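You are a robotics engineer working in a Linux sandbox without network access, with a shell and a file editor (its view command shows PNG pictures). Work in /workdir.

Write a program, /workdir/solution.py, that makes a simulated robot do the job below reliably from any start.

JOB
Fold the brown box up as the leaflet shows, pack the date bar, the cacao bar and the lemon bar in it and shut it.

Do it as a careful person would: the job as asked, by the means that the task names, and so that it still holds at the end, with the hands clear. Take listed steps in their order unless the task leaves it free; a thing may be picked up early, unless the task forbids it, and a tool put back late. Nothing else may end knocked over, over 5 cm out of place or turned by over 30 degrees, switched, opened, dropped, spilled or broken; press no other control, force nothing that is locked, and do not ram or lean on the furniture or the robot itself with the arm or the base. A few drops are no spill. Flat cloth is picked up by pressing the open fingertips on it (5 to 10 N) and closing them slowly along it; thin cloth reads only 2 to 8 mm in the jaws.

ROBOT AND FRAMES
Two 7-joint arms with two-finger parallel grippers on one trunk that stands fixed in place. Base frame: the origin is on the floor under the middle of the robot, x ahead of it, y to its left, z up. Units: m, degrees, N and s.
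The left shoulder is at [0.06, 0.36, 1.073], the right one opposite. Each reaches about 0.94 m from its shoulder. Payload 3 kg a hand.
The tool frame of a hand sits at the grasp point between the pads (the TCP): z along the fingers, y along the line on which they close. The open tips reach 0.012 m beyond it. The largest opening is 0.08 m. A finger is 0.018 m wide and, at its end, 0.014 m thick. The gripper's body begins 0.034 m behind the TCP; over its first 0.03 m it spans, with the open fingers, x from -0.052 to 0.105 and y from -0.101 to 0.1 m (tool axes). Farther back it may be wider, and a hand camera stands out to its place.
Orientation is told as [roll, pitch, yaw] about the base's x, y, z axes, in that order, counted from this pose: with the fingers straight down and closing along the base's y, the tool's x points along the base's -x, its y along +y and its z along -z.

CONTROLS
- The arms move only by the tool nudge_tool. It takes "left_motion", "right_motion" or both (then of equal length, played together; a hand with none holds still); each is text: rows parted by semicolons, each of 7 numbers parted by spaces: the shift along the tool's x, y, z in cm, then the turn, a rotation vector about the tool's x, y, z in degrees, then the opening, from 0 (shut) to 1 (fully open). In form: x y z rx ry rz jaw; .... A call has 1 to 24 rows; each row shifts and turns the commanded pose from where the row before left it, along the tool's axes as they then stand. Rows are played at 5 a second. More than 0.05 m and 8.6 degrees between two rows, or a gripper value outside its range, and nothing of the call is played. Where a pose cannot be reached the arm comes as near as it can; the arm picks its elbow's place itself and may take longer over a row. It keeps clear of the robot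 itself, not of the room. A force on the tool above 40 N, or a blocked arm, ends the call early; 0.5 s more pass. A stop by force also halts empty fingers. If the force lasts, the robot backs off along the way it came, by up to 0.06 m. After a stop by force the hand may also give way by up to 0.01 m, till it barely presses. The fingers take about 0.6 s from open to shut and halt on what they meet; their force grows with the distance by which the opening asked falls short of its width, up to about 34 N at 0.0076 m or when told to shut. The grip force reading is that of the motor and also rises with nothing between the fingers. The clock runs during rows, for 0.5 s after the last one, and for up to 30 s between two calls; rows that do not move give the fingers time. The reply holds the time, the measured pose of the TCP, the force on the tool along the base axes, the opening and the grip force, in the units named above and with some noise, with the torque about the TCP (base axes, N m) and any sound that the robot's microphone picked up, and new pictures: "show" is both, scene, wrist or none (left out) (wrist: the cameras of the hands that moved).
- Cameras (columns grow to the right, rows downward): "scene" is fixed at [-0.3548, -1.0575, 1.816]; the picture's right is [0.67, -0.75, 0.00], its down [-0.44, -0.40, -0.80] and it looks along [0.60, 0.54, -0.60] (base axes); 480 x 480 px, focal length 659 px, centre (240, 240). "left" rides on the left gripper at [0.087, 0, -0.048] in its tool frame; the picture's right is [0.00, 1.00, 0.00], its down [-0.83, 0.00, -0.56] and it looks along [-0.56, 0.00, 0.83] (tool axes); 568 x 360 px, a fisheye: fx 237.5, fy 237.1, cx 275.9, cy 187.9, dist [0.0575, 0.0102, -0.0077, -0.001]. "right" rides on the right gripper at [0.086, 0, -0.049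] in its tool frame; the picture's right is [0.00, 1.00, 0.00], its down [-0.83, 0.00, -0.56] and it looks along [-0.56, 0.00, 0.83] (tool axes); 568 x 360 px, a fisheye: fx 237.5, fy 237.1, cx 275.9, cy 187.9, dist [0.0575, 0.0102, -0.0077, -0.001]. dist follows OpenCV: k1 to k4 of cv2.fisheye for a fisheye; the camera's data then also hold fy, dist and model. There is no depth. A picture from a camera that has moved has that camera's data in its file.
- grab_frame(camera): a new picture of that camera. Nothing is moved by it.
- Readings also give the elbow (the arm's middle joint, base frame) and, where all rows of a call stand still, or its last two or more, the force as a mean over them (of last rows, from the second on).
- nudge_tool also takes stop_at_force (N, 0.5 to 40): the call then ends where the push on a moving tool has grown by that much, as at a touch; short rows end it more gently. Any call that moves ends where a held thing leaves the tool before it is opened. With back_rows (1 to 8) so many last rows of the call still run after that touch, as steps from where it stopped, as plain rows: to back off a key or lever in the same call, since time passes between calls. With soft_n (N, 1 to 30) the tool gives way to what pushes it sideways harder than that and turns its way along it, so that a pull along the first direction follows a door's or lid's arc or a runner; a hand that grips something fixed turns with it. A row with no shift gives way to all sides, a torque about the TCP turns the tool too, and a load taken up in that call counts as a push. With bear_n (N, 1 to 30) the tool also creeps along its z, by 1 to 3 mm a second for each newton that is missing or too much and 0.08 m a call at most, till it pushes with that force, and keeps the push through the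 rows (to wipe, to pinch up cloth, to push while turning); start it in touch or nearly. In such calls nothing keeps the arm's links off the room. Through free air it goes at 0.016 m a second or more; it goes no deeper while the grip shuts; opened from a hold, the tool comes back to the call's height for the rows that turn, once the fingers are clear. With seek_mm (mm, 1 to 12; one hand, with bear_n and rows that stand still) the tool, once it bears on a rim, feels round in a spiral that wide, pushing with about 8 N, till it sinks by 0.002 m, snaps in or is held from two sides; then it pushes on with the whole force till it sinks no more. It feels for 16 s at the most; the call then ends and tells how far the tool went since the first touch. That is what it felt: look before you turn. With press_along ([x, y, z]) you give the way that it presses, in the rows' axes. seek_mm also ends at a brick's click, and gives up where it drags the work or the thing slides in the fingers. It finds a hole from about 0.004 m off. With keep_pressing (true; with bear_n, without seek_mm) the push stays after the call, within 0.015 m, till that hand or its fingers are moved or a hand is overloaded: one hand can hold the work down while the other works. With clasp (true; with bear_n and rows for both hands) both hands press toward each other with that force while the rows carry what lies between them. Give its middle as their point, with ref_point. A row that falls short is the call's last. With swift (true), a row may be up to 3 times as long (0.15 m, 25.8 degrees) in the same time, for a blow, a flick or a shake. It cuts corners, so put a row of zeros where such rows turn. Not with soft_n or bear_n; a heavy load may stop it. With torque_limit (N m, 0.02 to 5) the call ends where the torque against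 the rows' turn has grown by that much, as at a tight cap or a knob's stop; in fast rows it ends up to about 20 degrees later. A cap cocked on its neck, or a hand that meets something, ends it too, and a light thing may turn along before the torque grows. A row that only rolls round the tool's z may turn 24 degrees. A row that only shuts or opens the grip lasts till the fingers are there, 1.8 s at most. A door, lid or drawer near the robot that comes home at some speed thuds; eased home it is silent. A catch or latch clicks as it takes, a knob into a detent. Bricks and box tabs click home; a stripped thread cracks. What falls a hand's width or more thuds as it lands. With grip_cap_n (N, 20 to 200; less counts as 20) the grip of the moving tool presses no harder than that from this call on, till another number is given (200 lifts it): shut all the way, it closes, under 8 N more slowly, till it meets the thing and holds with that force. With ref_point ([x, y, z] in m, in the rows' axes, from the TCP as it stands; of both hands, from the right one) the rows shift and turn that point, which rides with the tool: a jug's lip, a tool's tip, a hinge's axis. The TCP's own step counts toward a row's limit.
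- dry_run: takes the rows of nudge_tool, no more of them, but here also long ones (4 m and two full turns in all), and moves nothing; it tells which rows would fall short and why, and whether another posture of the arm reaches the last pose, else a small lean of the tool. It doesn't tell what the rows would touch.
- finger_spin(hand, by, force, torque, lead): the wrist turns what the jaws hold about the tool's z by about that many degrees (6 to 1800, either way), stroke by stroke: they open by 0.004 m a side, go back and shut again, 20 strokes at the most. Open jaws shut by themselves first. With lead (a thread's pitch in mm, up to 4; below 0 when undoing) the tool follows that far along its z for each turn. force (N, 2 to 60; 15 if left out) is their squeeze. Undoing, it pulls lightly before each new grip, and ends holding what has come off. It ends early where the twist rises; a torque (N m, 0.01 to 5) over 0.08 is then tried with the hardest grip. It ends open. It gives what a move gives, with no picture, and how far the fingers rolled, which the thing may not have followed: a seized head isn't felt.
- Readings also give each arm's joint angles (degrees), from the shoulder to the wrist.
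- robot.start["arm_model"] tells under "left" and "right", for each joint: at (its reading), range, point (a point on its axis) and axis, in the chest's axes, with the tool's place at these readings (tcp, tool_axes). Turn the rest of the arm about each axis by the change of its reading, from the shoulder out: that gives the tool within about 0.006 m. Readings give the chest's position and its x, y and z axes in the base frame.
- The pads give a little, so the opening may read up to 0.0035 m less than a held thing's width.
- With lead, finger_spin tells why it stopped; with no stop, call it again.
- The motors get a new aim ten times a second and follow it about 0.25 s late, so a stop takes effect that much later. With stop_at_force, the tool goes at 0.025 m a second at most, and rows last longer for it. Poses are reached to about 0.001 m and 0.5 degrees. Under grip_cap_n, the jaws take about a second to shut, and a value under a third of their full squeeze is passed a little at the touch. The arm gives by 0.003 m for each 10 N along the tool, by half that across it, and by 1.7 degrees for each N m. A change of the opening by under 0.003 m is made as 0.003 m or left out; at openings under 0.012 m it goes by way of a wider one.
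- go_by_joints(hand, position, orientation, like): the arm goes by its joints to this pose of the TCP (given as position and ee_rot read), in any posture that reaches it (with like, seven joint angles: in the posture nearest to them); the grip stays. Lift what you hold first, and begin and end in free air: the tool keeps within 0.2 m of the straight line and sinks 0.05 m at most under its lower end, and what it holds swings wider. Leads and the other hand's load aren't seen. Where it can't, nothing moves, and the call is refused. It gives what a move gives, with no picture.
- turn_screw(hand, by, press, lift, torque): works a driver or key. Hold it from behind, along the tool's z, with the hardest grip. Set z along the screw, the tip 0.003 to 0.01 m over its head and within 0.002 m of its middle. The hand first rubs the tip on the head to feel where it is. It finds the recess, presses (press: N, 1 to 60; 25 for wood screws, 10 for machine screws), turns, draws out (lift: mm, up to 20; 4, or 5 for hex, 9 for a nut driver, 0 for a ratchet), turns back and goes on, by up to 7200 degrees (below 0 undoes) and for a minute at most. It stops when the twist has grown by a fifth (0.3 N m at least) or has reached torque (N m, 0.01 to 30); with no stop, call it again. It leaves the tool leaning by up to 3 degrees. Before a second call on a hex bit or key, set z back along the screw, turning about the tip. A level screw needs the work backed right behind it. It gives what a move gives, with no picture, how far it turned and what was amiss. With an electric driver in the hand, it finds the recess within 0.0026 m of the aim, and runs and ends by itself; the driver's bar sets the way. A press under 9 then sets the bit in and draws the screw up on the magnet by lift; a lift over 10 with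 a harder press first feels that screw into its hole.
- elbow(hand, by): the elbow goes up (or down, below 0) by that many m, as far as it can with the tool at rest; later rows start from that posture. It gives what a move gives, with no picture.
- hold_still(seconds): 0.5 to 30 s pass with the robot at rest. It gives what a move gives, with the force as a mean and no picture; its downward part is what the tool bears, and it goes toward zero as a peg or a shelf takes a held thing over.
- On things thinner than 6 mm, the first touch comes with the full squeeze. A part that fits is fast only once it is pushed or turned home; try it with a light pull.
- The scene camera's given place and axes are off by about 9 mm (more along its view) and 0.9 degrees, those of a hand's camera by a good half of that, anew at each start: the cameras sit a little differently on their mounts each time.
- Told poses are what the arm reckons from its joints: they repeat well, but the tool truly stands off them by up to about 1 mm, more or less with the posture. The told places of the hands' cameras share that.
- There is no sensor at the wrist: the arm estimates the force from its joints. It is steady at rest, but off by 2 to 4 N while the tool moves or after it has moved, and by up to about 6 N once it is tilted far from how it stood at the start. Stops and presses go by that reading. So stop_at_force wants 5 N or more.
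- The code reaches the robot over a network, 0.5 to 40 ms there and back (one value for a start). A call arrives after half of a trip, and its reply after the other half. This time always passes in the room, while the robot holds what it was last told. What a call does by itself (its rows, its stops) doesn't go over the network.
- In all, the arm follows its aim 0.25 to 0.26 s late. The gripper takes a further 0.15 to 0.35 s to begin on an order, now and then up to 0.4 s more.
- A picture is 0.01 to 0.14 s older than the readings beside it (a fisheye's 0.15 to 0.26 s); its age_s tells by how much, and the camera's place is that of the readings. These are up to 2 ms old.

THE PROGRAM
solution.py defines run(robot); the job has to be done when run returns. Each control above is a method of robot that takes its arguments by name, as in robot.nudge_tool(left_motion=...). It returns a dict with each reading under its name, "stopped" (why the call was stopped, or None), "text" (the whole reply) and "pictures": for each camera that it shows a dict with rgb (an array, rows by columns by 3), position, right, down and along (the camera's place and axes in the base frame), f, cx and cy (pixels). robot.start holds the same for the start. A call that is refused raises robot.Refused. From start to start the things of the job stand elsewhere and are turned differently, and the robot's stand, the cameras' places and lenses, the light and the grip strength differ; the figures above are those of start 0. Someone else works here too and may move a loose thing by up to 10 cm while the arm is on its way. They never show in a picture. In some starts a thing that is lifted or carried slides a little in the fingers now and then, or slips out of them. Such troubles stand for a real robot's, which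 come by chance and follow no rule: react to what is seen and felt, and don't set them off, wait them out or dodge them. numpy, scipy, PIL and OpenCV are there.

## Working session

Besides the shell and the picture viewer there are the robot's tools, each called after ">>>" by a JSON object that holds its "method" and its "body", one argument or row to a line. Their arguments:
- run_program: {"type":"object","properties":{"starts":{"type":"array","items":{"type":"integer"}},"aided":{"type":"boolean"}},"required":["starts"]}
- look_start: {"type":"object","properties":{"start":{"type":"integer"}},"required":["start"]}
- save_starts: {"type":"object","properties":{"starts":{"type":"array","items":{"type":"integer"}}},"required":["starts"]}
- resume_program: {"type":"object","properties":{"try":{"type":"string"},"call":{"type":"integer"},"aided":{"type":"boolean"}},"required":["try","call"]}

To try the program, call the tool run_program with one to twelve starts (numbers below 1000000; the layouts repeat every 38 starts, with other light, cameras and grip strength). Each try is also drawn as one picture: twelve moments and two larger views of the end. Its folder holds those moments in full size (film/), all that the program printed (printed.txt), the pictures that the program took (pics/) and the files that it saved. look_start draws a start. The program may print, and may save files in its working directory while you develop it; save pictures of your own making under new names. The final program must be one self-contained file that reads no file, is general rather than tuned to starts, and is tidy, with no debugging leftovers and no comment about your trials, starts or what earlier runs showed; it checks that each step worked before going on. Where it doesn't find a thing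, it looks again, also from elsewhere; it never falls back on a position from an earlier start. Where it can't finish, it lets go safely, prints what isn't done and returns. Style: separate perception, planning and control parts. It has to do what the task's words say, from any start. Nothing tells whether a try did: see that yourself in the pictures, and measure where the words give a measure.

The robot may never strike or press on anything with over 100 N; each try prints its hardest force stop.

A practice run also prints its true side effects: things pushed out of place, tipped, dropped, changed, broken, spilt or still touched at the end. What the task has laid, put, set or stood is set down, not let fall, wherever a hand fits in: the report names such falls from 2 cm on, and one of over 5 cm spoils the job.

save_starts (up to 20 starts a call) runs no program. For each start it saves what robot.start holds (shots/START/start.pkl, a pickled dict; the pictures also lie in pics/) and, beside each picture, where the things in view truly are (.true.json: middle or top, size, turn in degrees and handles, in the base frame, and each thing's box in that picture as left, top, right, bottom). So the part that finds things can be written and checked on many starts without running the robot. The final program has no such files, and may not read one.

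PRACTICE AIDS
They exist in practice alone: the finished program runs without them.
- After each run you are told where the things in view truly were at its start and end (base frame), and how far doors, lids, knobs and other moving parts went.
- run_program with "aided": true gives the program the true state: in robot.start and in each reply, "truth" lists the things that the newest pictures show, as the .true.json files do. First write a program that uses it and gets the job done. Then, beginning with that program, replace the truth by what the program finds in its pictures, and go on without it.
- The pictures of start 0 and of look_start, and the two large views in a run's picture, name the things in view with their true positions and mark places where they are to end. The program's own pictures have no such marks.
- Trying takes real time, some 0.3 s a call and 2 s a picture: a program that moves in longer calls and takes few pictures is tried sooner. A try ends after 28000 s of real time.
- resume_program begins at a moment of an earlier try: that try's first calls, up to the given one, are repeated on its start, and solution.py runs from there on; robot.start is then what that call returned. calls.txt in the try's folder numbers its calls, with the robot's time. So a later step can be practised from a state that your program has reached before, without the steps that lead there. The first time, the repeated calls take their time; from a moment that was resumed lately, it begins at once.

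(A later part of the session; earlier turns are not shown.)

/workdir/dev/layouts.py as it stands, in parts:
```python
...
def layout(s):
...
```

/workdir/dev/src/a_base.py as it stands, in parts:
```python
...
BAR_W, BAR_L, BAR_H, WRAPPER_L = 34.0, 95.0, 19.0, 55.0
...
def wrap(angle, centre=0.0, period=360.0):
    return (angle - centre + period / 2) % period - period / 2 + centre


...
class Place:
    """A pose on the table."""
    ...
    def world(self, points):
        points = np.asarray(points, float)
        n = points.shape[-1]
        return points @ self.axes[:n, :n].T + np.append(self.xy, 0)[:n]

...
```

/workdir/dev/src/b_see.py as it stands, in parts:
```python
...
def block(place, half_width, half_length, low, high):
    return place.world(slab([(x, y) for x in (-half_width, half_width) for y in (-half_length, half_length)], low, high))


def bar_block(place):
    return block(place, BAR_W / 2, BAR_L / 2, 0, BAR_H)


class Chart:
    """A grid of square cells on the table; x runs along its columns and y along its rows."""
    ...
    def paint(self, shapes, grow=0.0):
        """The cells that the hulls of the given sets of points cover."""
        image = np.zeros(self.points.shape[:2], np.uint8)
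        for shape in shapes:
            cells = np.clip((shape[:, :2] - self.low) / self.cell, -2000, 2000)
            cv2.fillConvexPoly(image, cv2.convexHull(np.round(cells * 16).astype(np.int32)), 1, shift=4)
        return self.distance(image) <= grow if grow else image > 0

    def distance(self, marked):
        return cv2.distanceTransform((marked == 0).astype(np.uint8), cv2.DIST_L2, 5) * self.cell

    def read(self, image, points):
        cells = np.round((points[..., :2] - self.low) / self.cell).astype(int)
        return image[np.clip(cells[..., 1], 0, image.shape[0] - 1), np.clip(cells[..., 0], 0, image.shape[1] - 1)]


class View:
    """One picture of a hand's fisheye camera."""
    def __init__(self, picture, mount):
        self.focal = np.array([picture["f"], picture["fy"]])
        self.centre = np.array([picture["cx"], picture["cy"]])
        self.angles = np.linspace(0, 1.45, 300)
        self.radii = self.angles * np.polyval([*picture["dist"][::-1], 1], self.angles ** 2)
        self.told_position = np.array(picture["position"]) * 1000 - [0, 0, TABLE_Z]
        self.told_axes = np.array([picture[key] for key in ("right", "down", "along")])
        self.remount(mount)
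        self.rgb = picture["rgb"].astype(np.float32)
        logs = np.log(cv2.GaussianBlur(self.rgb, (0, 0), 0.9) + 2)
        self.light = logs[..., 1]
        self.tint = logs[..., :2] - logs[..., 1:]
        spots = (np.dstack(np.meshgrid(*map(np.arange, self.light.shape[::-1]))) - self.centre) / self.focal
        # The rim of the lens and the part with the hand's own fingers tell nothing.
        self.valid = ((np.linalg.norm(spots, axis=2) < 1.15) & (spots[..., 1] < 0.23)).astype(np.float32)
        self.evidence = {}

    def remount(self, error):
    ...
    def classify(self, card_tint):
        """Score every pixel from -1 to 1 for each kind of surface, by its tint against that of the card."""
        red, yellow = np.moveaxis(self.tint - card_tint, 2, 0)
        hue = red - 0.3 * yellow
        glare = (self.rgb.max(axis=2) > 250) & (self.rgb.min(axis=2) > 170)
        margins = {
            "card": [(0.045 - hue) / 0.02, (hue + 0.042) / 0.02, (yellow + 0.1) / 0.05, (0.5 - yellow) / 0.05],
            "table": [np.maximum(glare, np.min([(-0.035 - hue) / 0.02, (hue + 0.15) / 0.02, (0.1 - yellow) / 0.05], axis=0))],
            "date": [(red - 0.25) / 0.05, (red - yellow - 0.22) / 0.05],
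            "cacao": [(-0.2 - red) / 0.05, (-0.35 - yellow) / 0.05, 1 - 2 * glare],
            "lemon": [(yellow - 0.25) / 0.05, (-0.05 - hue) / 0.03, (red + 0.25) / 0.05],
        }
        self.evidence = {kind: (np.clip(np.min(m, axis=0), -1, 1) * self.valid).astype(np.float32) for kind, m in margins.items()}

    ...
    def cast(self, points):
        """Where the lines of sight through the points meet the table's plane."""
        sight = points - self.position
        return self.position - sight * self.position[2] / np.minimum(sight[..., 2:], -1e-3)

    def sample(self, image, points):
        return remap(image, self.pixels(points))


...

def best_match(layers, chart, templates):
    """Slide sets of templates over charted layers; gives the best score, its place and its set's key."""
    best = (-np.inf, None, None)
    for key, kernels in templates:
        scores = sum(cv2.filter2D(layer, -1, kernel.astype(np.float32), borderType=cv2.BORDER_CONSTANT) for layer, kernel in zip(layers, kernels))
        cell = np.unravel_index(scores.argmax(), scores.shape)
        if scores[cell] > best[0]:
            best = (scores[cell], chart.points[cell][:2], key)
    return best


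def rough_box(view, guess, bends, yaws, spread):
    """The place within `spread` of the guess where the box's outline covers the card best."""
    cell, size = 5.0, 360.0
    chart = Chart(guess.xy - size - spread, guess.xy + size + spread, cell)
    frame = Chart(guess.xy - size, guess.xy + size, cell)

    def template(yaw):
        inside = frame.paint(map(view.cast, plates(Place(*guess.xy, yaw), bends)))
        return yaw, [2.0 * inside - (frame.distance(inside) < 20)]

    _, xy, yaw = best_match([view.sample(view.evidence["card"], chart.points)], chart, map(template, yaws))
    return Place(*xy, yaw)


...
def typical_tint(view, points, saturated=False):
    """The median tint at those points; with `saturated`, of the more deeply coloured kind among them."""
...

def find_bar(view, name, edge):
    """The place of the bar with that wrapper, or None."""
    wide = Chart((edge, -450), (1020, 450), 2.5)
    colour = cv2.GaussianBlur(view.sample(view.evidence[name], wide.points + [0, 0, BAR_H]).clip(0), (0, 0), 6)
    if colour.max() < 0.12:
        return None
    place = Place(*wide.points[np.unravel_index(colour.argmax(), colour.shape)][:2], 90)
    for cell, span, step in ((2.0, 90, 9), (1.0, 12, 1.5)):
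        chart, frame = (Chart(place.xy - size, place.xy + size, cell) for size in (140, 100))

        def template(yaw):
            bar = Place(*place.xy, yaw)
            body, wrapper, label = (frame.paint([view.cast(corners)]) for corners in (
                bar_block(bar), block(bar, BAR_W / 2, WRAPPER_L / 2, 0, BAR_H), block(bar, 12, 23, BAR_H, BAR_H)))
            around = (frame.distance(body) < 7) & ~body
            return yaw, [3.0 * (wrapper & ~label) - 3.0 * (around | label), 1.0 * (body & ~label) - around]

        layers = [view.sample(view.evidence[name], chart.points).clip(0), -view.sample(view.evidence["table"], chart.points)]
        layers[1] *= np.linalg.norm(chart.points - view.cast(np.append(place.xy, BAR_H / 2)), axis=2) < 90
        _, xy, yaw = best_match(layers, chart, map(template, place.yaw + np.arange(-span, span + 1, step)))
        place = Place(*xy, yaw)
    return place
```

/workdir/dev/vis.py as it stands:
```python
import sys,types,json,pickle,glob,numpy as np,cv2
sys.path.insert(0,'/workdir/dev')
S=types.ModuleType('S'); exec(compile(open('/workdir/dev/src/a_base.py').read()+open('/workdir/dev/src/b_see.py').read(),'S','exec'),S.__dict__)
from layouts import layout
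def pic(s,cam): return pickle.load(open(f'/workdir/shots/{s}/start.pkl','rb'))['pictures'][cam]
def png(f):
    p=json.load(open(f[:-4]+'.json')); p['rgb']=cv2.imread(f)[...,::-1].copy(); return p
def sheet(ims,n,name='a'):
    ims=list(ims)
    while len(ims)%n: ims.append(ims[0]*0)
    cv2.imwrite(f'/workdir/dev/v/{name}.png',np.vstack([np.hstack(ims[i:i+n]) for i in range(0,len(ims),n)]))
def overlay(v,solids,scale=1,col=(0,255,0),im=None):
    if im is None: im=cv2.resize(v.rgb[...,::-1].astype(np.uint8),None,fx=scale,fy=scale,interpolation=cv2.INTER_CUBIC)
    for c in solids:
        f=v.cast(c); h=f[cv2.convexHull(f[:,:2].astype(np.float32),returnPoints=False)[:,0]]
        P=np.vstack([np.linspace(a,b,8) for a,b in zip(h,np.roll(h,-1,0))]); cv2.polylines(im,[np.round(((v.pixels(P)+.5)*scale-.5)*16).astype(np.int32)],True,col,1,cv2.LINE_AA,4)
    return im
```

View /workdir/dev/v/a.png

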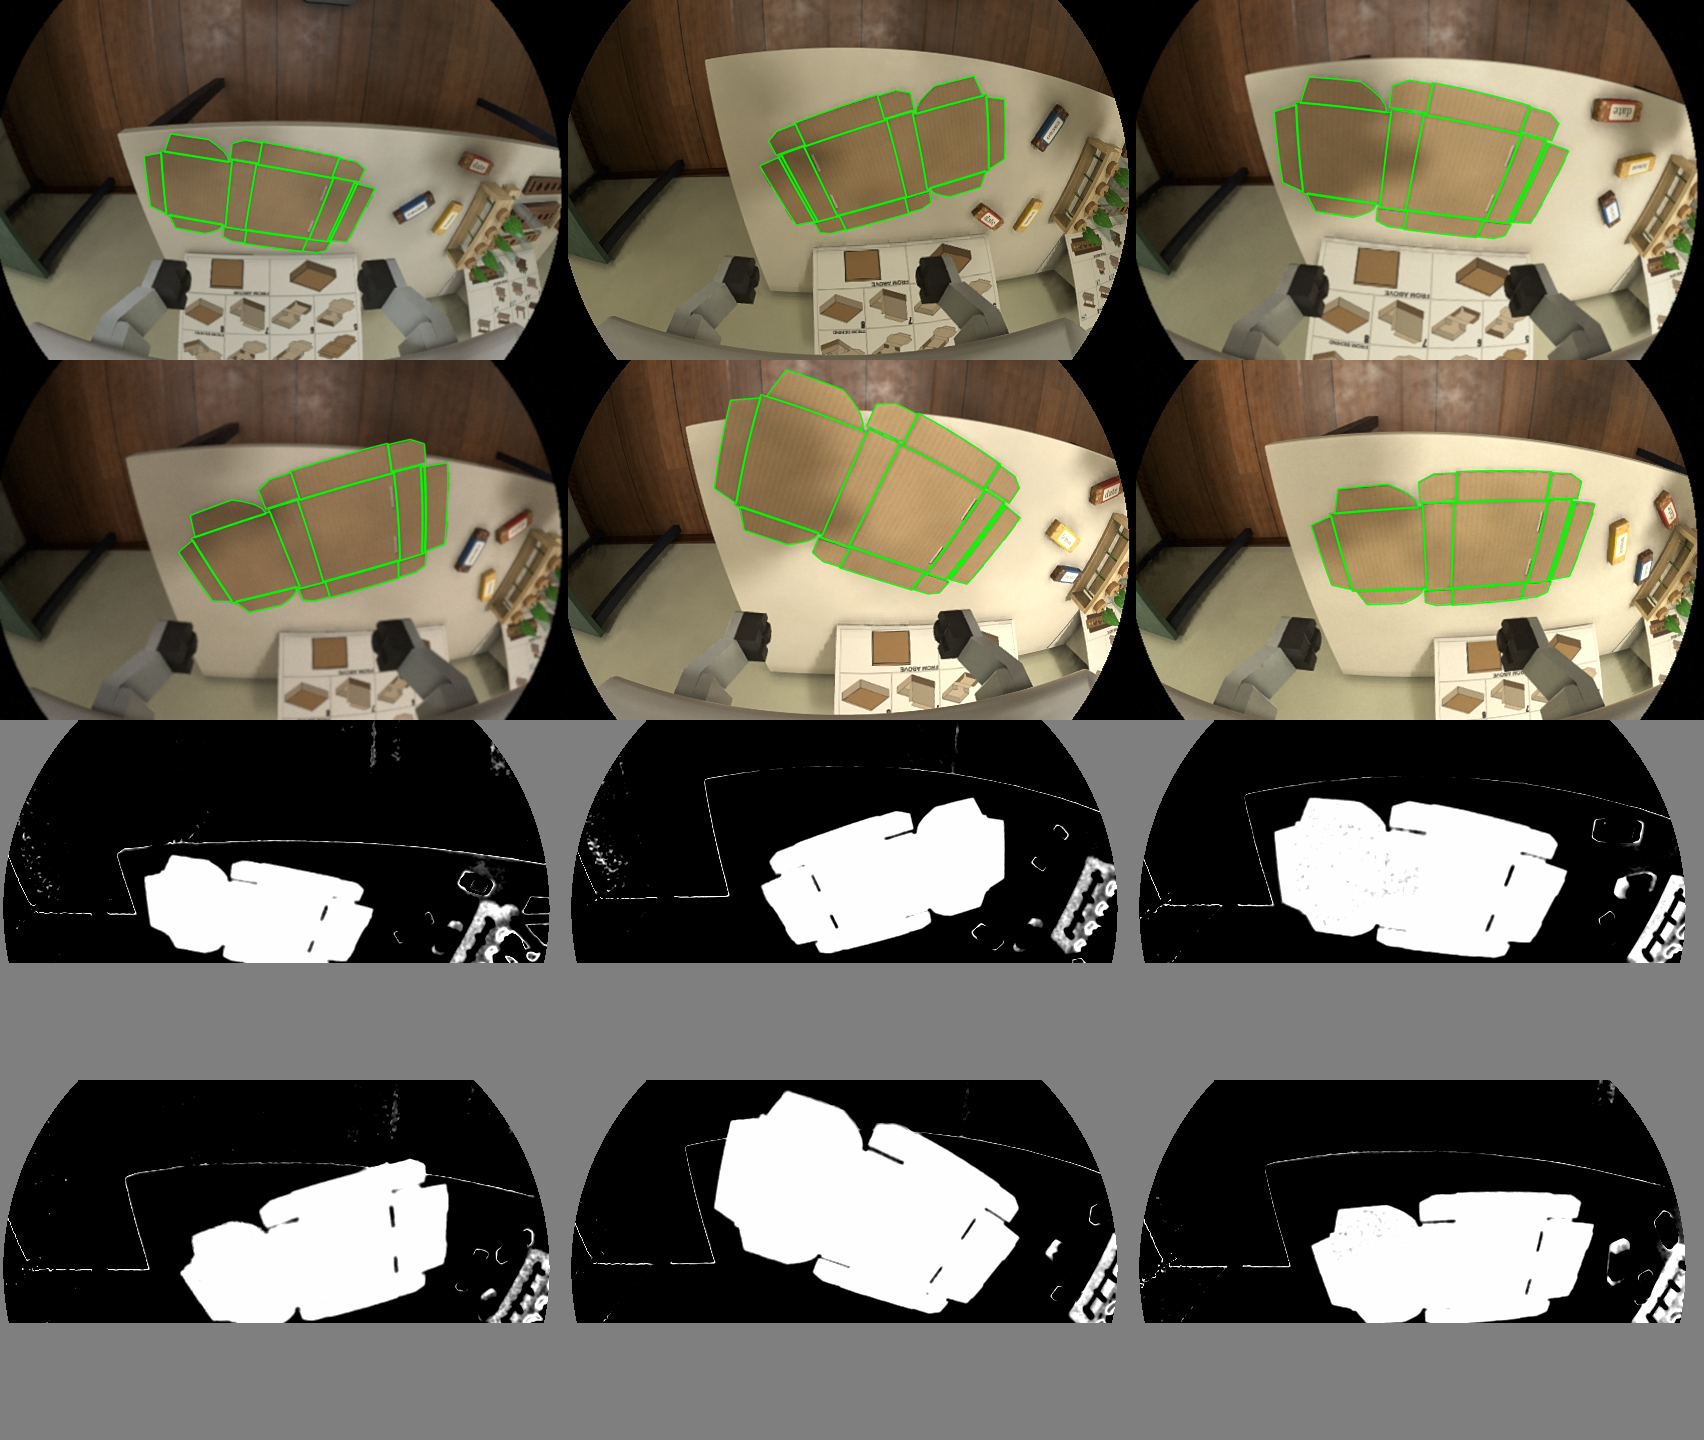

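```bash
cd /workdir/dev; cat > t.py <<'E'
from vis import *
import time
ims=[];ev=[]
for s in range(38):
    t=time.time(); v=S.View(pic(s,'left'),np.zeros(6)); b0,bars,Y=layout(s); q=S.Place(*b0)
    tint=S.typical_tint(v,q.world(S.Chart((-70,-140),(70,240),5).points)); v.classify(tint); out=''; sol=[]
    for n in S.BAR_NAMES:
        p=S.find_bar(v,n,527)
        if p is None: out+=' | %s none'%n; continue
        e=np.r_[p.xy-bars[n][:2],S.wrap(p.yaw-bars[n][2],0,180)]; out+=' | %5.1f %5.1f %5.1f'%tuple(e)+('*' if np.abs(e).max()>12 else ' '); sol.append(S.bar_block(p))
    print('%2d'%s,out,'%.1f'%(time.time()-t))
    if s in(0,9,17,18,26,28):
        ims.append(overlay(v,sol)); E=v.evidence; im=cv2.cvtColor(((E['table']+1)*70).astype(np.uint8),cv2.COLOR_GRAY2BGR)
        for n,c in zip(S.BAR_NAMES,((0,0,255),(255,0,0),(0,255,255))): im[E[n]>0]=c
        ev.append(im)
sheet(ims+ev,3)
E
python3 t.py
```

```text
 0  |  -7.5   4.5  -2.5  |  -8.0   4.5   1.5  | lemon none 1.0
 1  |  -3.0  -0.5  -0.5  |   0.5  -1.5   0.0  | lemon none 1.1
 2  | date none |  -0.5  -3.0   1.5  |  -2.5 192.0  32.0* 1.2
 3  |  -2.0  -5.0  -1.5  | cacao none |  -2.5  -7.5   1.0  1.1
 4  |   0.5  -4.0   0.0  | cacao none |   2.0  -7.0  -0.5  1.0
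 5  |  -3.0   4.5  -0.5  |  -3.5   4.5   0.5  |  -3.0   3.0   0.0  1.4
 6  |  -3.5  -2.0   0.5  |   0.0  -4.0  -2.0  |  -1.5  -4.0  -0.5  1.6
 7  | date none |  -4.0  -8.5  -0.5  |  -1.5  -8.5   2.5  1.0
 8  |   1.0   5.5   0.0  |  -1.0   7.0  -3.5  |  -6.0   6.0   9.5  1.4
 9  |  -2.0  -2.5   0.0  | cacao none |  -5.5  -2.0  -4.0  0.9
10  |   1.0   6.0  -1.0  | cacao none |   3.0   5.5  -0.5  1.0
11  | date none | cacao none | lemon none 0.1
12  | date none |   3.0 -11.0   2.0  | lemon none 0.5
13  |  -1.0   0.5   0.5  | cacao none |  -3.5   0.0   0.5  0.9
14  | date none |  -3.0  -3.0  -0.5  |  -3.0  -6.5   3.0  0.9
15  |   3.5   4.5  -0.5  |   5.5   5.5   0.5  | lemon none 1.0
16  | date none |   3.5  -9.5   0.0  |   4.5 -10.5   1.5  1.1
17  |   5.5   2.0   0.5  |  10.5   3.5  -4.5  |   5.0   7.0   2.0  1.4
18  |   2.5  -5.5   1.0  |   5.5  -6.5  -4.5  |   8.0  -5.0   1.0  1.3
19  | date none | cacao none |   1.0  -5.5   0.5  0.5
20  |  -5.0   1.0   0.0  |  -5.5   1.0  -2.0  |  -4.5   0.0  -2.5  1.4
21  | date none |   0.0   0.5  -2.5  |  -2.5   0.5   5.0  0.9
22  |   1.0   7.0   0.0  |  -1.0   5.0   1.0  |   1.0   8.0   1.5  1.3
23  |   3.0   0.0   0.0  | cacao none | lemon none 0.4
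24  |   1.5  -1.5  -0.5  | cacao none |   1.5  -3.5  -5.0  0.8
25  |  -8.0   0.5   0.0  |  -7.5  -2.0   0.5  | -10.5   1.5  -2.0  1.2
26  |  -2.0   3.0   1.5  |  -8.0   1.5  -2.0  |  -6.0   8.5  -2.0  1.2
27  |   3.0  -4.5   1.0  | cacao none |   1.5  -2.5   1.0  0.8
28  | date none | cacao none | lemon none 0.1
29  |  -0.5   4.0  -1.0  |   1.5   1.5   1.0  | lemon none 0.8
30  |   4.5  -8.0  -1.5  | cacao none | lemon none 0.4
31  |   0.0   2.5   0.5  | cacao none |  -1.0   3.5  -2.5  0.8
32  | date none |   0.0   0.5  -6.5  |   3.0   4.5   0.5  0.7
33  |   2.5  -5.5   2.0  |  -1.0  -4.5   0.5  |  -3.5  -7.0  -1.0  1.0
34  |  -0.5   0.0   0.0  | cacao none |  -4.5  -0.5  -3.5  0.7
35  |  -1.5   4.0   0.5  |  -4.0   3.0  -0.5  | lemon none 0.7
36  | date none |  -3.0  -3.0   1.0  | lemon none 0.4
37  |  -6.0   4.0   0.0  |  -6.0   3.0   1.0  |  -4.5   2.0  -3.5  1.2
```

View /workdir/dev/v/a.png

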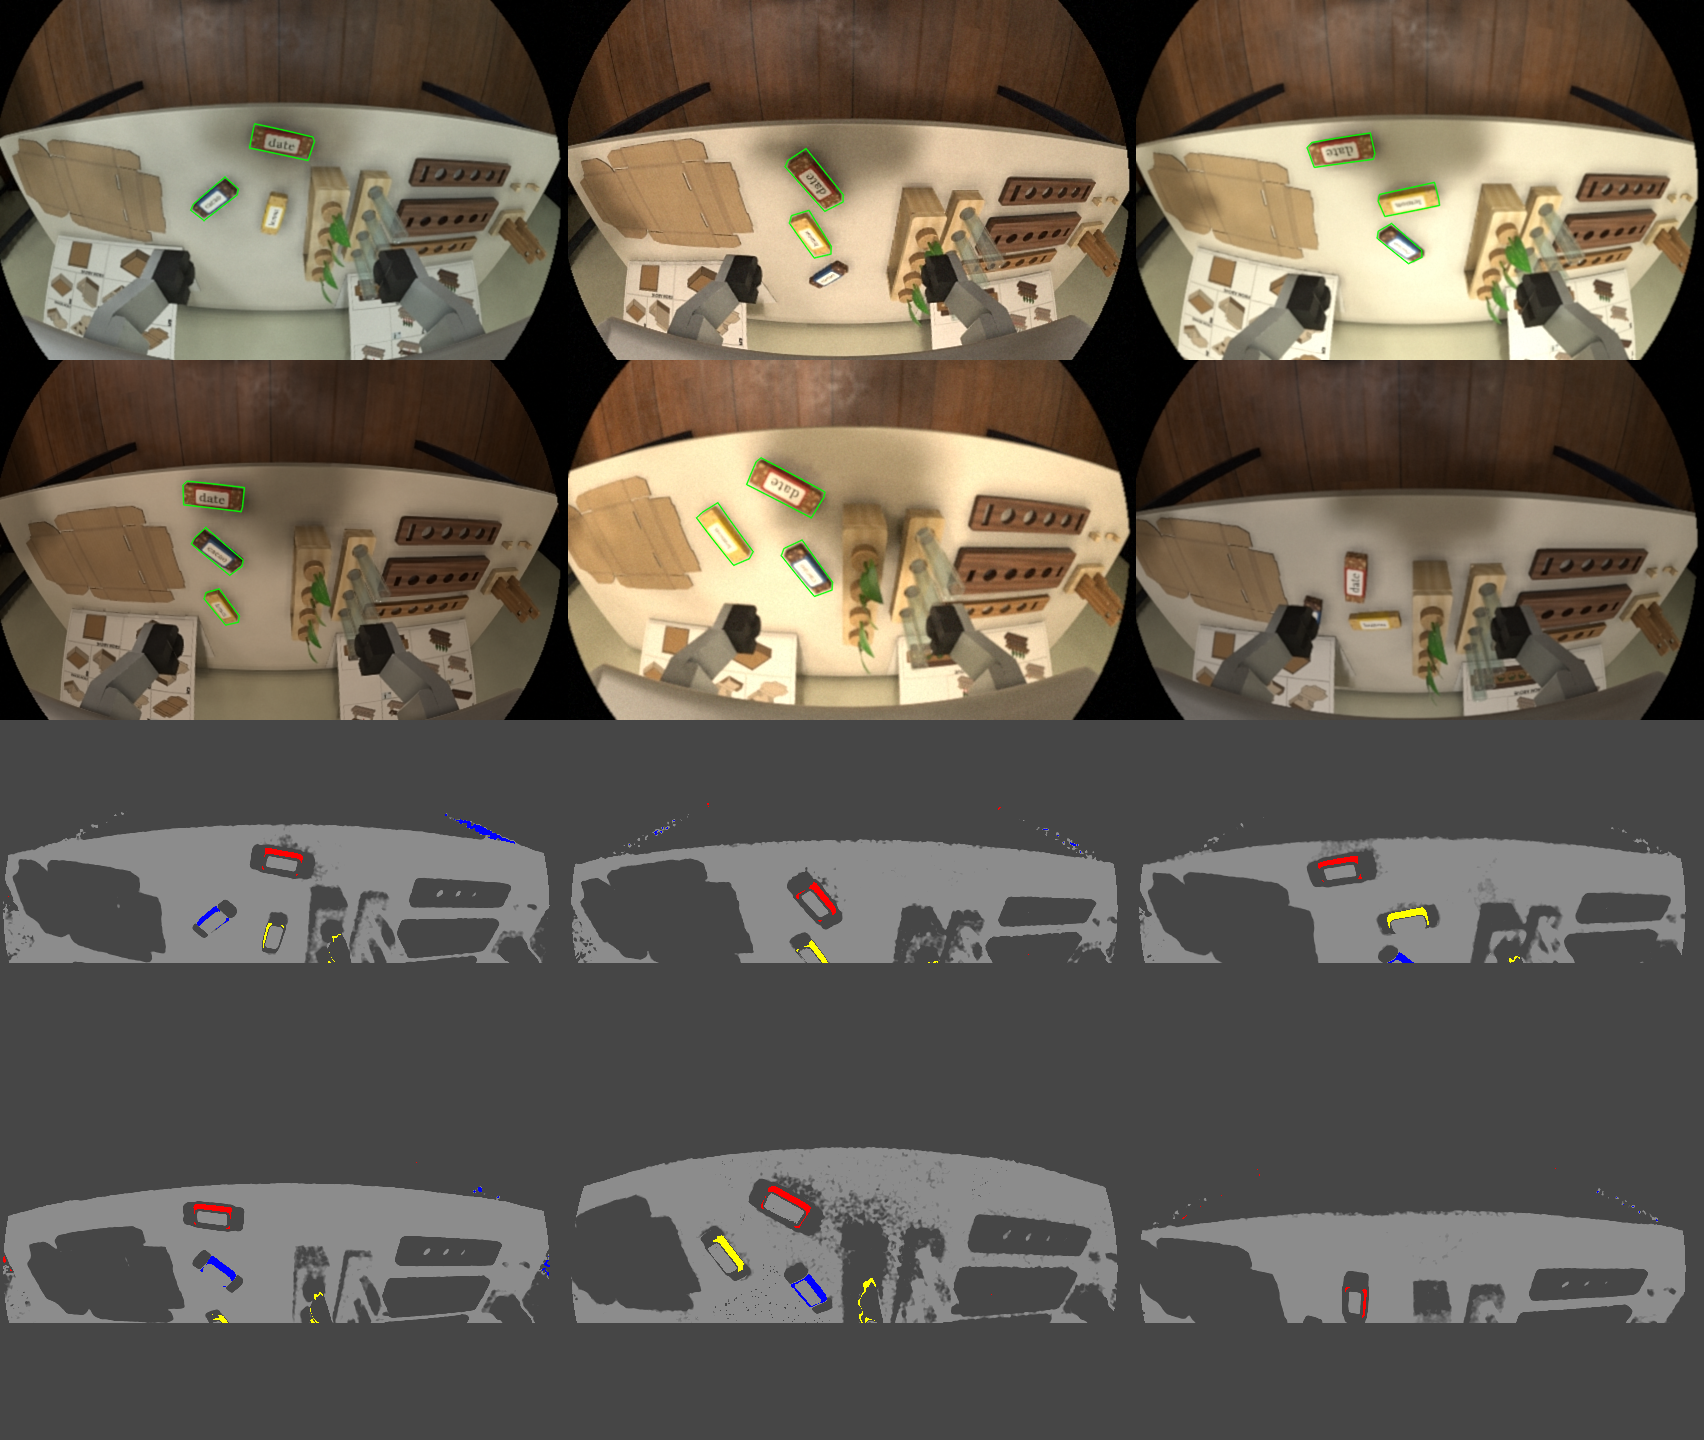

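```bash
cd /workdir/dev; cat > t.py <<'E'
from vis import *
import time
im=np.full((700,900,3),255,np.uint8); tiles=[]
def dot(t,c,r=1): cv2.circle(im,(int(t[0]*500+400),int(400-t[1]*350)),r,c,-1)
for s in range(38):
    p=pic(s,'left'); v=S.View(p,np.zeros(6)); v.valid[:300]=1; b0,bars,Y=layout(s); q=S.Place(*b0)
    pts=q.world(S.Chart((-70,-140),(70,240),5).points); tint=S.typical_tint(v,pts); v.classify(tint)
    tp=S.Chart((540,-300),(800,150),5).points; T=v.sample(v.tint,tp).reshape(-1,2)-tint; ok=(T.sum(1)<-.2)&(v.sample(v.rgb,tp).max(2).ravel()<250); tt=np.median(T[ok],0)
    print(s,np.median(v.sample(v.rgb,pts).reshape(-1,3),0).round(),np.percentile(v.sample(v.rgb,tp).reshape(-1,3),80,0).round(),tt.round(2),round(tt[0]-.3*tt[1],3),end=' | ' if s%2==0 else '\n')
    for n in S.BAR_NAMES:
        g=S.Place(*bars[n]).world(S.Chart((-32,-60),(32,60),.8).points+[0,0,19]); tiles.append(v.sample(v.rgb,g)[...,::-1].astype(np.uint8))
        t=(v.sample(v.tint,g[::3,::3])-tint).reshape(-1,2); c=v.sample(v.rgb,g[::3,::3]).reshape(-1,3)
        for a,b in zip(t,c): dot(a,tuple(float(x) for x in (b/b.max()*230)[::-1]),0)
for u in np.arange(-.8,1,.1): cv2.line(im,(int(u*500+400),0),(int(u*500+400),700),(255,200,200) if abs(u)>.01 else (255,0,0))
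for u in np.arange(-.8,1.2,.1): cv2.line(im,(0,int(400-u*350)),(900,int(400-u*350)),(255,200,200) if abs(u)>.01 else (255,0,0))
sheet(tiles,24,'b'); b=cv2.imread('v/b.png'); cv2.imwrite('v/a.png',np.vstack([b,np.pad(im,((0,0),(0,b.shape[1]-900),(0,0)))]))
E
python3 t.py
```

```text
0 [135. 118.  88.] [174. 176. 160.] [-0.14 -0.19] -0.084 | 1 [132. 107.  72.] [189. 175. 148.] [-0.14 -0.22] -0.077
2 [183. 149. 104.] [242. 225. 192.] [-0.14 -0.2 ] -0.076 | 3 [169. 137.  96.] [229. 212. 182.] [-0.13 -0.2 ] -0.073
4 [155. 130.  93.] [190. 180. 157.] [-0.13 -0.2 ] -0.068 | 5 [140. 119.  83.] [151. 138. 114.] [-0.13 -0.2 ] -0.073
6 [157. 129.  89.] [186. 173. 139.] [-0.14 -0.19] -0.08 | 7 [149. 113.  70.] [196. 172. 132.] [-0.13 -0.21] -0.071
8 [142. 116.  77.] [167. 159. 129.] [-0.14 -0.2 ] -0.078 | 9 [175. 137.  93.] [223. 197. 163.] [-0.13 -0.19] -0.072
10 [162. 127.  86.] [207. 186. 154.] [-0.14 -0.2 ] -0.078 | 11 [137. 111.  76.] [175. 164. 138.] [-0.14 -0.2 ] -0.079
12 [119.  96.  66.] [160. 149. 127.] [-0.14 -0.2 ] -0.083 | 13 [160. 130.  87.] [203. 185. 152.] [-0.12 -0.2 ] -0.061
14 [134. 108.  76.] [186. 171. 147.] [-0.14 -0.2 ] -0.076 | 15 [153. 126.  90.] [209. 197. 173.] [-0.13 -0.21] -0.071
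16 [144. 123.  93.] [195. 190. 175.] [-0.13 -0.19] -0.076 | 17 [181. 151. 104.] [241. 230. 195.] [-0.13 -0.2 ] -0.071
18 [117.  88.  59.] [162. 142. 118.] [-0.15 -0.21] -0.086 | 19 [150. 122.  87.] [197. 184. 161.] [-0.14 -0.2 ] -0.076
20 [151. 115.  78.] [203. 178. 148.] [-0.14 -0.2 ] -0.084 | 21 [133. 108.  73.] [175. 163. 138.] [-0.14 -0.21] -0.074
22 [133. 103.  73.] [177. 159. 137.] [-0.15 -0.2 ] -0.086 | 23 [175. 140.  91.] [205. 183. 145.] [-0.13 -0.2 ] -0.066
24 [135. 110.  77.] [185. 173. 148.] [-0.14 -0.21] -0.073 | 25 [163. 133.  86.] [204. 188. 152.] [-0.13 -0.21] -0.064
26 [193. 150.  96.] [254. 236. 188.] [-0.12 -0.2 ] -0.057 | 27 [135. 110.  72.] [168. 156. 127.] [-0.13 -0.22] -0.066
28 [119.  96.  69.] [156. 144. 127.] [-0.14 -0.2 ] -0.079 | 29 [164. 129.  91.] [225. 205. 176.] [-0.14 -0.2 ] -0.078
30 [160. 132.  94.] [199. 186. 162.] [-0.13 -0.2 ] -0.066 | 31 [140. 113.  77.] [188. 175. 146.] [-0.14 -0.2 ] -0.079
32 [180. 153. 104.] [237. 228. 191.] [-0.13 -0.2 ] -0.067 | 33 [149. 123.  86.] [204. 192. 165.] [-0.14 -0.2 ] -0.078
34 [156. 132.  98.] [210. 202. 182.] [-0.13 -0.19] -0.071 | 35 [141. 114.  80.] [194. 179. 154.] [-0.13 -0.2 ] -0.071
36 [139. 124.  86.] [183. 187. 160.] [-0.14 -0.21] -0.073 | 37 [140. 120.  84.] [185. 181. 155.] [-0.13 -0.2 ] -0.069
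```

View /workdir/dev/v/a.png

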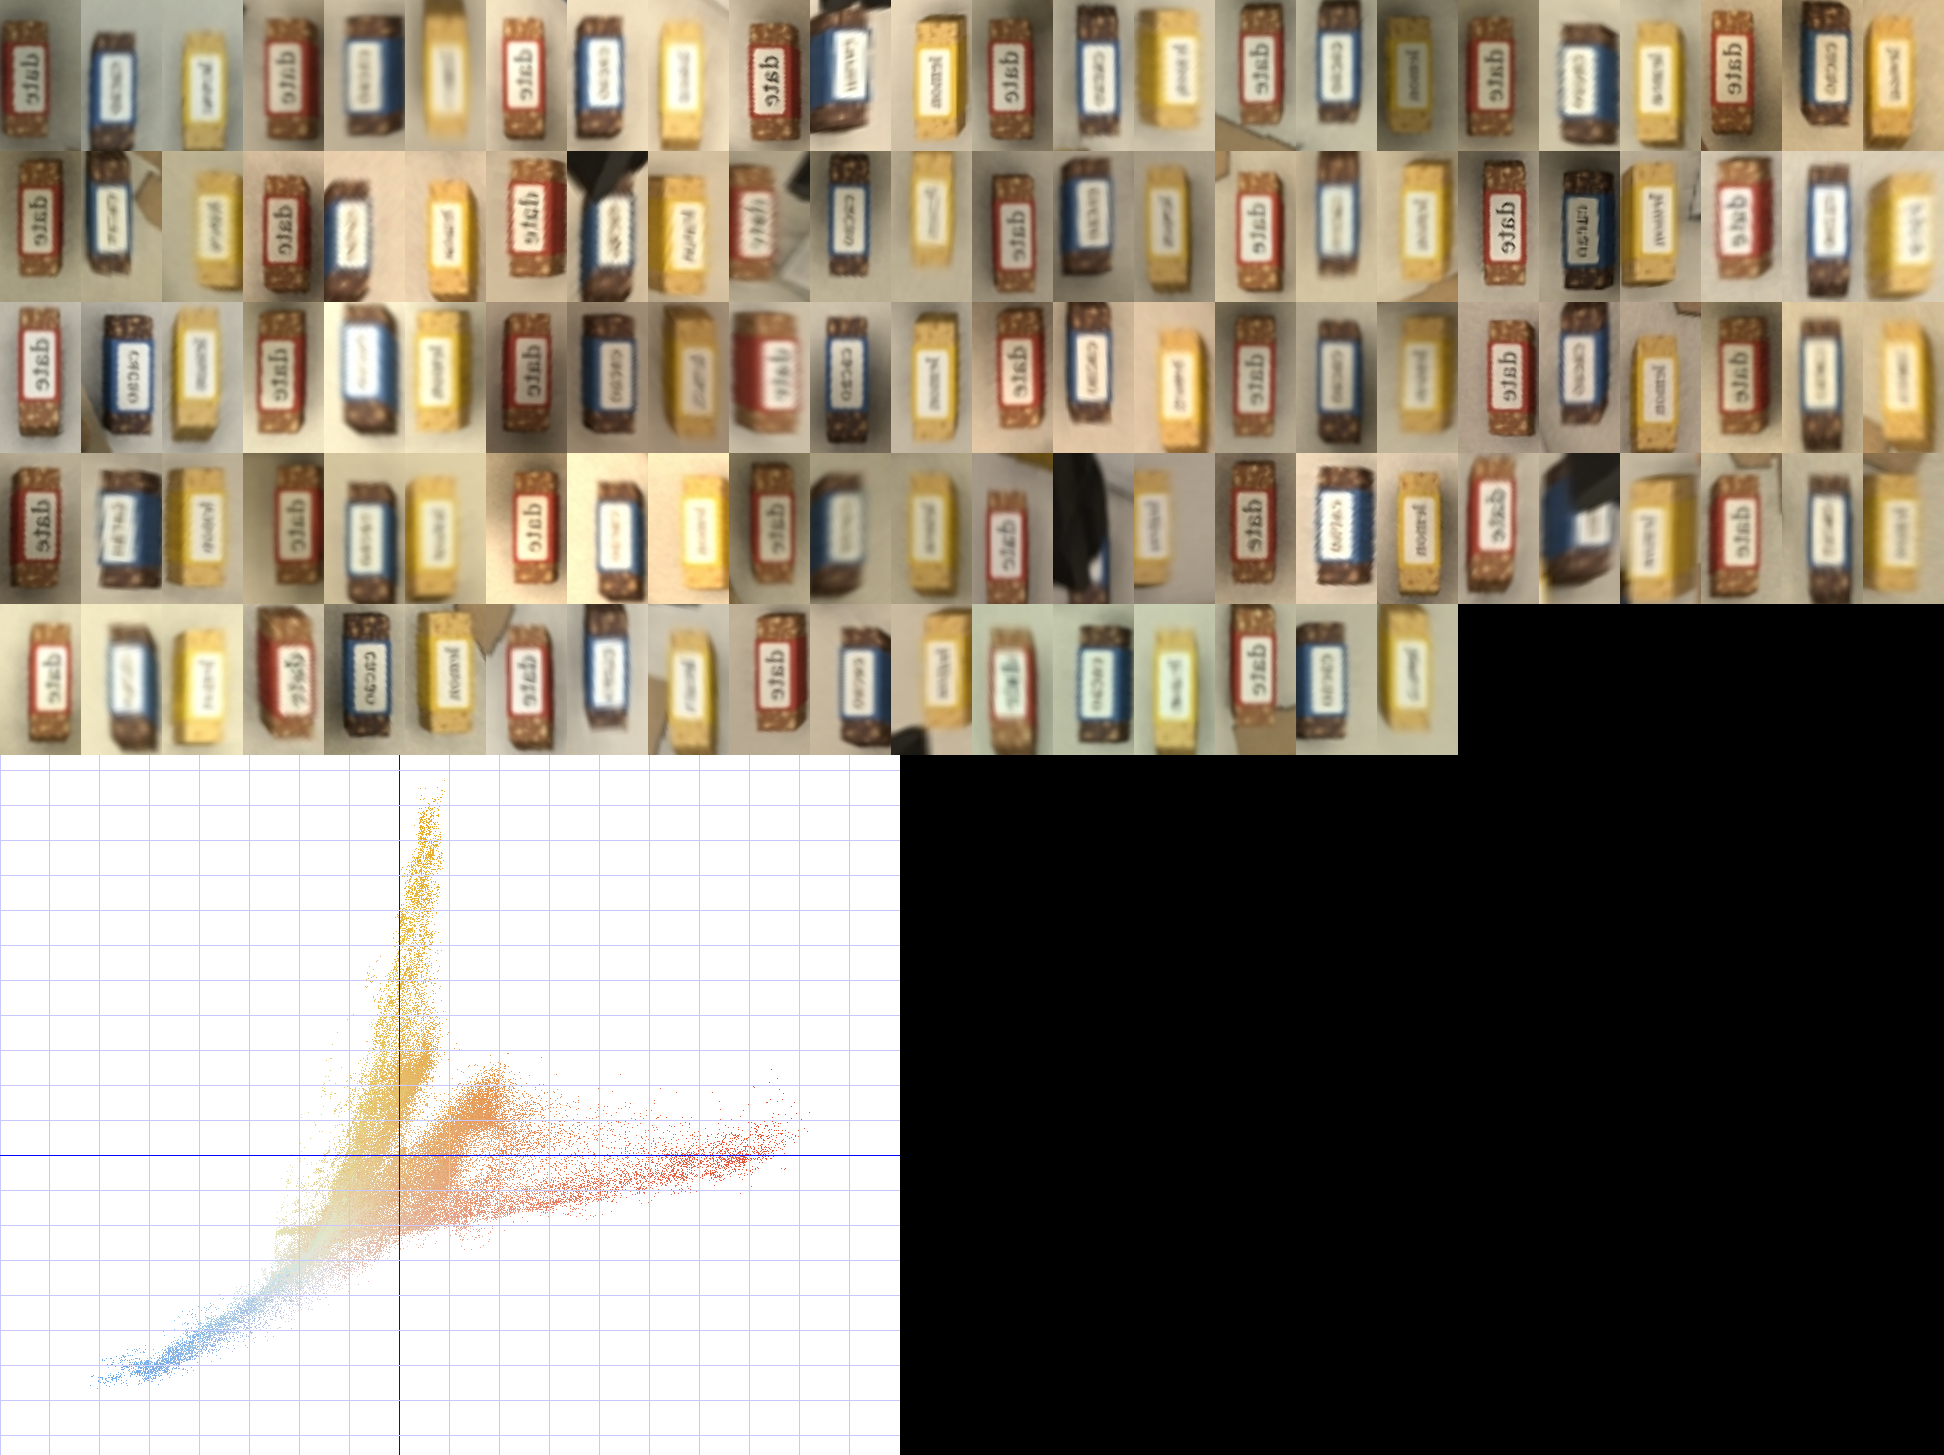

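```bash
cd /workdir/dev; python3 - <<'E'
s=open('src/b_see.py').read()
s=s[:s.index('def find_bar')]+'''def match_bar(view, name, guess, cell, yaws):
    """The score and the place near the guess of a bar: dark, with a white label in a wrapper of its colour."""
    chart, frame = (Chart(guess.xy - size, guess.xy + size, cell) for size in (130, 90))

    def template(yaw):
        bar = Place(*guess.xy, guess.yaw + yaw)
        body, wrapper, label = (frame.paint([view.cast(corners)]) for corners in (
            bar_block(bar), block(bar, BAR_W / 2, WRAPPER_L / 2, 0, BAR_H), block(bar, 12, 23, BAR_H, BAR_H)))
        around = (frame.distance(body) < 7) & ~body
        rim, rest, label, around = (part / part.sum() for part in (wrapper & ~label, body & ~label, label, around))
        return bar.yaw, [rim - (label + around) / 2, (label + around) / 2 - rest]

    layers = [view.sample(view.evidence[name].clip(0), chart.points), view.sample(view.white, chart.points)]
    score, xy, yaw = best_match(layers, chart, map(template, yaws), guess.xy, 36)
    return score, Place(*xy, yaw)


def find_bar(view, name, edge):
    """The place of the bar with that wrapper, or None."""
    chart = Chart((edge, -450), (1020, 450), 2.5)
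    colour = cv2.GaussianBlur(view.sample(view.evidence[name].clip(0), chart.points + [0, 0, BAR_H]), (0, 0), 7)
    matches = []
    while colour.max() > 0.025 and len(matches) < 3:
        seed = chart.points[np.unravel_index(colour.argmax(), colour.shape)]
        colour[np.linalg.norm(chart.points - seed, axis=2) < 55] = 0
        matches.append(match_bar(view, name, Place(*seed[:2], 0), 2.5, range(0, 180, 10)))
    if not matches:
        return None
    score, place = match_bar(view, name, max(matches, key=lambda match: match[0])[1], 1.0, np.arange(-9, 9.1, 1.5))
    place.score = score, sorted(round(float(m[0]), 2) for m in matches)
    whole = view.sample(view.valid, bar_block(place)[None]).min() > 0.99
    return place if score > 0.0 and whole else None
'''
s=s.replace('''def best_match(layers, chart, templates):
    """Slide sets of templates over charted layers; gives the best score, its place and its set's key."""
    best = (-np.inf, None, None)''','''def best_match(layers, chart, templates, centre, spread):
    """Slide sets of templates over charted layers; gives the best score near the centre, its place and its set's key."""
    best = (-np.inf, None, None)
    near = np.abs(chart.points[..., :2] - centre).max(axis=2) <= spread''').replace("cell = np.unravel_index(scores.argmax(), scores.shape)","cell = np.unravel_index(np.where(near, scores, -np.inf).argmax(), scores.shape)").replace("chart, map(template, yaws))\n    return Place(*xy, yaw)","chart, map(template, yaws), guess.xy, spread)\n    return Place(*xy, yaw)")
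a=s.index('            "date": [');b=s.index('        }\n        self.evidence')
s=s[:a]+'''            "date": [(red - 0.5 * yellow - 0.14) / 0.12],
            "cacao": [(-red - yellow - 0.52) / 0.15, 1 - 2 * glare],
            "lemon": [(yellow - 0.12) / 0.15, (-0.025 - hue) / 0.04, (red + 0.1) / 0.05],
'''+s[b:]
s=s.replace("        self.light = logs[..., 1]\n","        self.white = logs.min(axis=2)\n").replace("self.light.shape","self.white.shape")
open('src/b_see.py','w').write(s)
E
cat > t.py <<'E'
from vis import *
import time
for s in range(38):
    t=time.time(); v=S.View(pic(s,'left'),np.zeros(6)); b0,bars,Y=layout(s); q=S.Place(*b0)
    tint=S.typical_tint(v,q.world(S.Chart((-70,-140),(70,240),5).points)); v.classify(tint); out=''; sol=[]
    for n in S.BAR_NAMES:
        p=S.find_bar(v,n,527); vis=v.sample(v.valid,S.bar_block(S.Place(*bars[n]))[None]).mean()
        if p is None: out+=' | %s none vis %.1f'%(n,vis); continue
        e=np.r_[p.xy-bars[n][:2],S.wrap(p.yaw-bars[n][2],0,180)]; out+=' | %5.1f %5.1f %5.1f'%tuple(e)+('*' if np.abs(e).max()>12 else ' ')+'%.2f %s'%p.score; sol.append(S.bar_block(p))
    print('%2d'%s,out,'%.1f'%(time.time()-t))
E
python3 t.py
```

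```text
 0  |  -8.0   4.5  -0.5 1.26 [0.89, 1.03, 1.25] |  -9.5   5.5   1.0 1.06 [1.0] | -11.0   5.0   0.0 0.82 [0.32, 0.79, 0.79] 1.1
 1  |  -4.0  -1.5   0.0 1.43 [0.82, 0.85, 1.38] |   0.0  -0.5  -1.0 1.37 [0.69, 0.8, 1.38] | lemon none vis 0.0 0.9
 2  |  -0.5  -3.0   0.0 1.19 [1.08, 1.13] |  -1.5  -3.0   2.5 1.06 [0.99] |  -6.0  -2.0  -0.5 0.48 [0.25, 0.35, 0.44] 1.1
 3  |  -2.5  -4.5  -1.5 1.56 [0.75, 1.11, 1.54] | cacao none vis 0.0 |  -3.0  -6.0   1.0 1.22 [0.36, 1.16, 1.21] 0.9
 4  |   1.0  -2.5  -2.5 1.39 [0.29, 0.32, 1.36] |   1.0  -5.5  -0.5 0.99 [0.9] | lemon none vis 0.6 1.1
 5  |  -2.5   4.0   1.0 1.16 [0.41, 0.63, 1.07] |  -4.5   5.0   0.0 0.99 [0.92] |  -2.5   3.5   0.0 1.20 [0.37, 1.12, 1.16] 1.0
 6  |  -3.5  -2.0   0.5 1.30 [0.41, 0.78, 1.2] | cacao none vis 0.9 |  -3.5  -4.5  -1.0 1.06 [1.02, 1.03] 1.2
 7  |  -3.0 -10.0  -0.5 1.33 [0.43, 0.67, 1.24] |  -3.5  -8.0  -1.0 1.21 [0.61, 1.17] | lemon none vis 0.6 1.1
 8  |   1.5   3.5   0.5 1.21 [0.98, 1.07] |  -3.0   8.0  -2.5 0.98 [0.89] | lemon none vis 0.4 1.0
 9  |  -2.0  -2.0  -1.5 1.34 [0.67, 0.71, 1.24] | cacao none vis 0.0 | lemon none vis 0.5 0.7
10  |   0.5   6.0   0.0 1.45 [0.88, 0.95, 1.45] | cacao none vis 0.0 | lemon none vis 0.4 0.7
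11  | date none vis 0.1 |  -4.5   3.5   1.0 1.05 [0.93] | lemon none vis 0.2 0.6
12  |   6.0  -7.5  -1.0 1.17 [0.91, 1.11] |   2.0 -10.0   0.0 1.17 [1.14] |   0.0  -7.0  -1.5 0.90 [0.23, 0.84, 0.85] 1.0
13  |  -1.0   1.0  -2.0 1.31 [0.28, 0.35, 1.23] | cacao none vis 0.5 |  -3.5   2.5   1.5 1.04 [0.45, 0.96, 1.03] 0.9
14  |  -3.5  -5.0   0.5 1.35 [0.64, 1.31] |  -3.0  -2.5   0.0 1.44 [0.59, 1.23, 1.42] |  -3.0  -4.5   1.5 1.26 [0.46, 1.19, 1.26] 1.2
15  |   4.0   4.0   0.5 1.33 [0.61, 0.62, 1.3] | cacao none vis 0.5 | lemon none vis 0.0 0.8
16  |   3.0 -10.5  -1.0 1.13 [0.33, 0.7, 1.1] |   3.5  -9.0   2.0 1.43 [0.91, 1.3] |   3.5  -9.5   1.0 1.00 [0.43, 0.96, 0.97] 1.2
17  |   4.5   1.5   0.0 1.24 [0.71, 0.93, 1.23] | cacao none vis 0.5 |   5.0   9.0   0.0 1.20 [0.68, 0.9, 1.17] 1.1
18  |   3.0  -5.5   0.0 1.36 [0.41, 0.68, 1.32] |   5.0  -6.0   0.5 1.33 [0.54, 1.28] | lemon none vis 0.5 1.1
19  | date none vis 0.2 |   2.0  -3.5   0.0 1.06 [0.98] |  -0.5  -2.5  -0.5 1.05 [0.25, 1.02, 1.03] 0.7
20  |  -4.5   0.0  -0.5 1.27 [0.42, 0.59, 1.17] |  -7.5   1.5  -1.5 0.96 [0.92] | lemon none vis 0.5 1.1
21  |   1.5  -3.0   0.0 1.17 [0.65, 1.08] |   0.0   1.0  -0.5 0.97 [0.94] |  -3.0   1.5   2.5 1.14 [0.38, 0.75, 1.14] 1.0
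22  |   1.5   6.5   1.5 1.44 [0.95, 1.08, 1.3] |  -2.0   5.5   3.0 1.10 [1.03] |   1.0   9.5   2.0 1.14 [0.36, 1.1, 1.1] 1.1
23  |   3.0  -0.5  -1.5 1.36 [0.93, 0.99, 1.4] | cacao none vis 0.5 | lemon none vis 0.5 0.7
24  |   0.5  -1.5   0.0 1.43 [0.67, 1.12, 1.37] | cacao none vis 0.0 |   2.0  -4.0  -1.0 1.25 [0.76, 0.78, 1.25] 0.8
25  | -10.0   3.5   0.0 1.31 [0.28, 0.3, 1.31] |  -8.0  -1.0   0.0 1.11 [0.57, 0.79, 1.04] |  -9.5   2.0   2.5 1.07 [0.39, 0.81, 1.07] 1.2
26  |  -3.0   4.0   0.0 1.35 [0.27, 0.39, 1.29] |  -8.5   2.0  -0.5 1.04 [0.74, 0.97] |  -7.5   7.5  -2.0 1.03 [0.3, 0.92, 1.02] 1.2
27  |   2.5  -4.0  -0.5 1.12 [0.43, 0.62, 1.03] | cacao none vis 0.0 |   0.5  -2.5  -1.5 1.03 [0.34, 0.99, 1.01] 0.9
28  | date none vis 0.7 | cacao none vis 0.1 | lemon none vis 0.0 0.4
29  |   0.5   3.0   0.5 1.26 [0.52, 1.14] |   2.0   2.0   1.0 1.36 [0.57, 0.87, 1.33] |  -1.0   3.0   0.0 1.07 [0.4, 1.07, 1.1] 1.1
30  | date none vis 0.6 | cacao none vis 0.0 | lemon none vis 0.0 0.4
31  |  -0.5   2.0   1.5 1.22 [0.32, 0.35, 1.18] | cacao none vis 0.8 | lemon none vis 0.9 1.1
32  |   8.5   4.0   1.0 1.06 [0.28, 0.29, 1.0] | cacao none vis 0.5 |   4.0   4.0   1.0 0.94 [0.45, 0.57, 0.93] 1.1
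33  | date none vis 0.5 |  -0.5  -4.5   0.0 1.33 [0.83, 1.13, 1.25] |  -5.0  -8.0  -0.5 1.23 [0.24, 1.2, 1.21] 1.2
34  |   0.0   0.0  -2.0 1.14 [0.34, 0.36, 1.07] | cacao none vis 0.5 | lemon none vis 0.5 1.0
35  |  -2.0   4.5   0.5 1.39 [0.32, 0.38, 1.33] |  -4.5   3.5  -0.5 1.27 [1.22] | lemon none vis 0.1 1.0
36  | date none vis 0.5 |  -4.0  -2.5   0.5 1.38 [0.66, 0.69, 1.36] | lemon none vis 0.5 1.0
37  |  -4.0   2.5  -1.0 1.18 [1.03, 1.11] |  -6.0   2.5  -1.0 1.32 [0.62, 1.28] | lemon none vis 0.5 1.1
```

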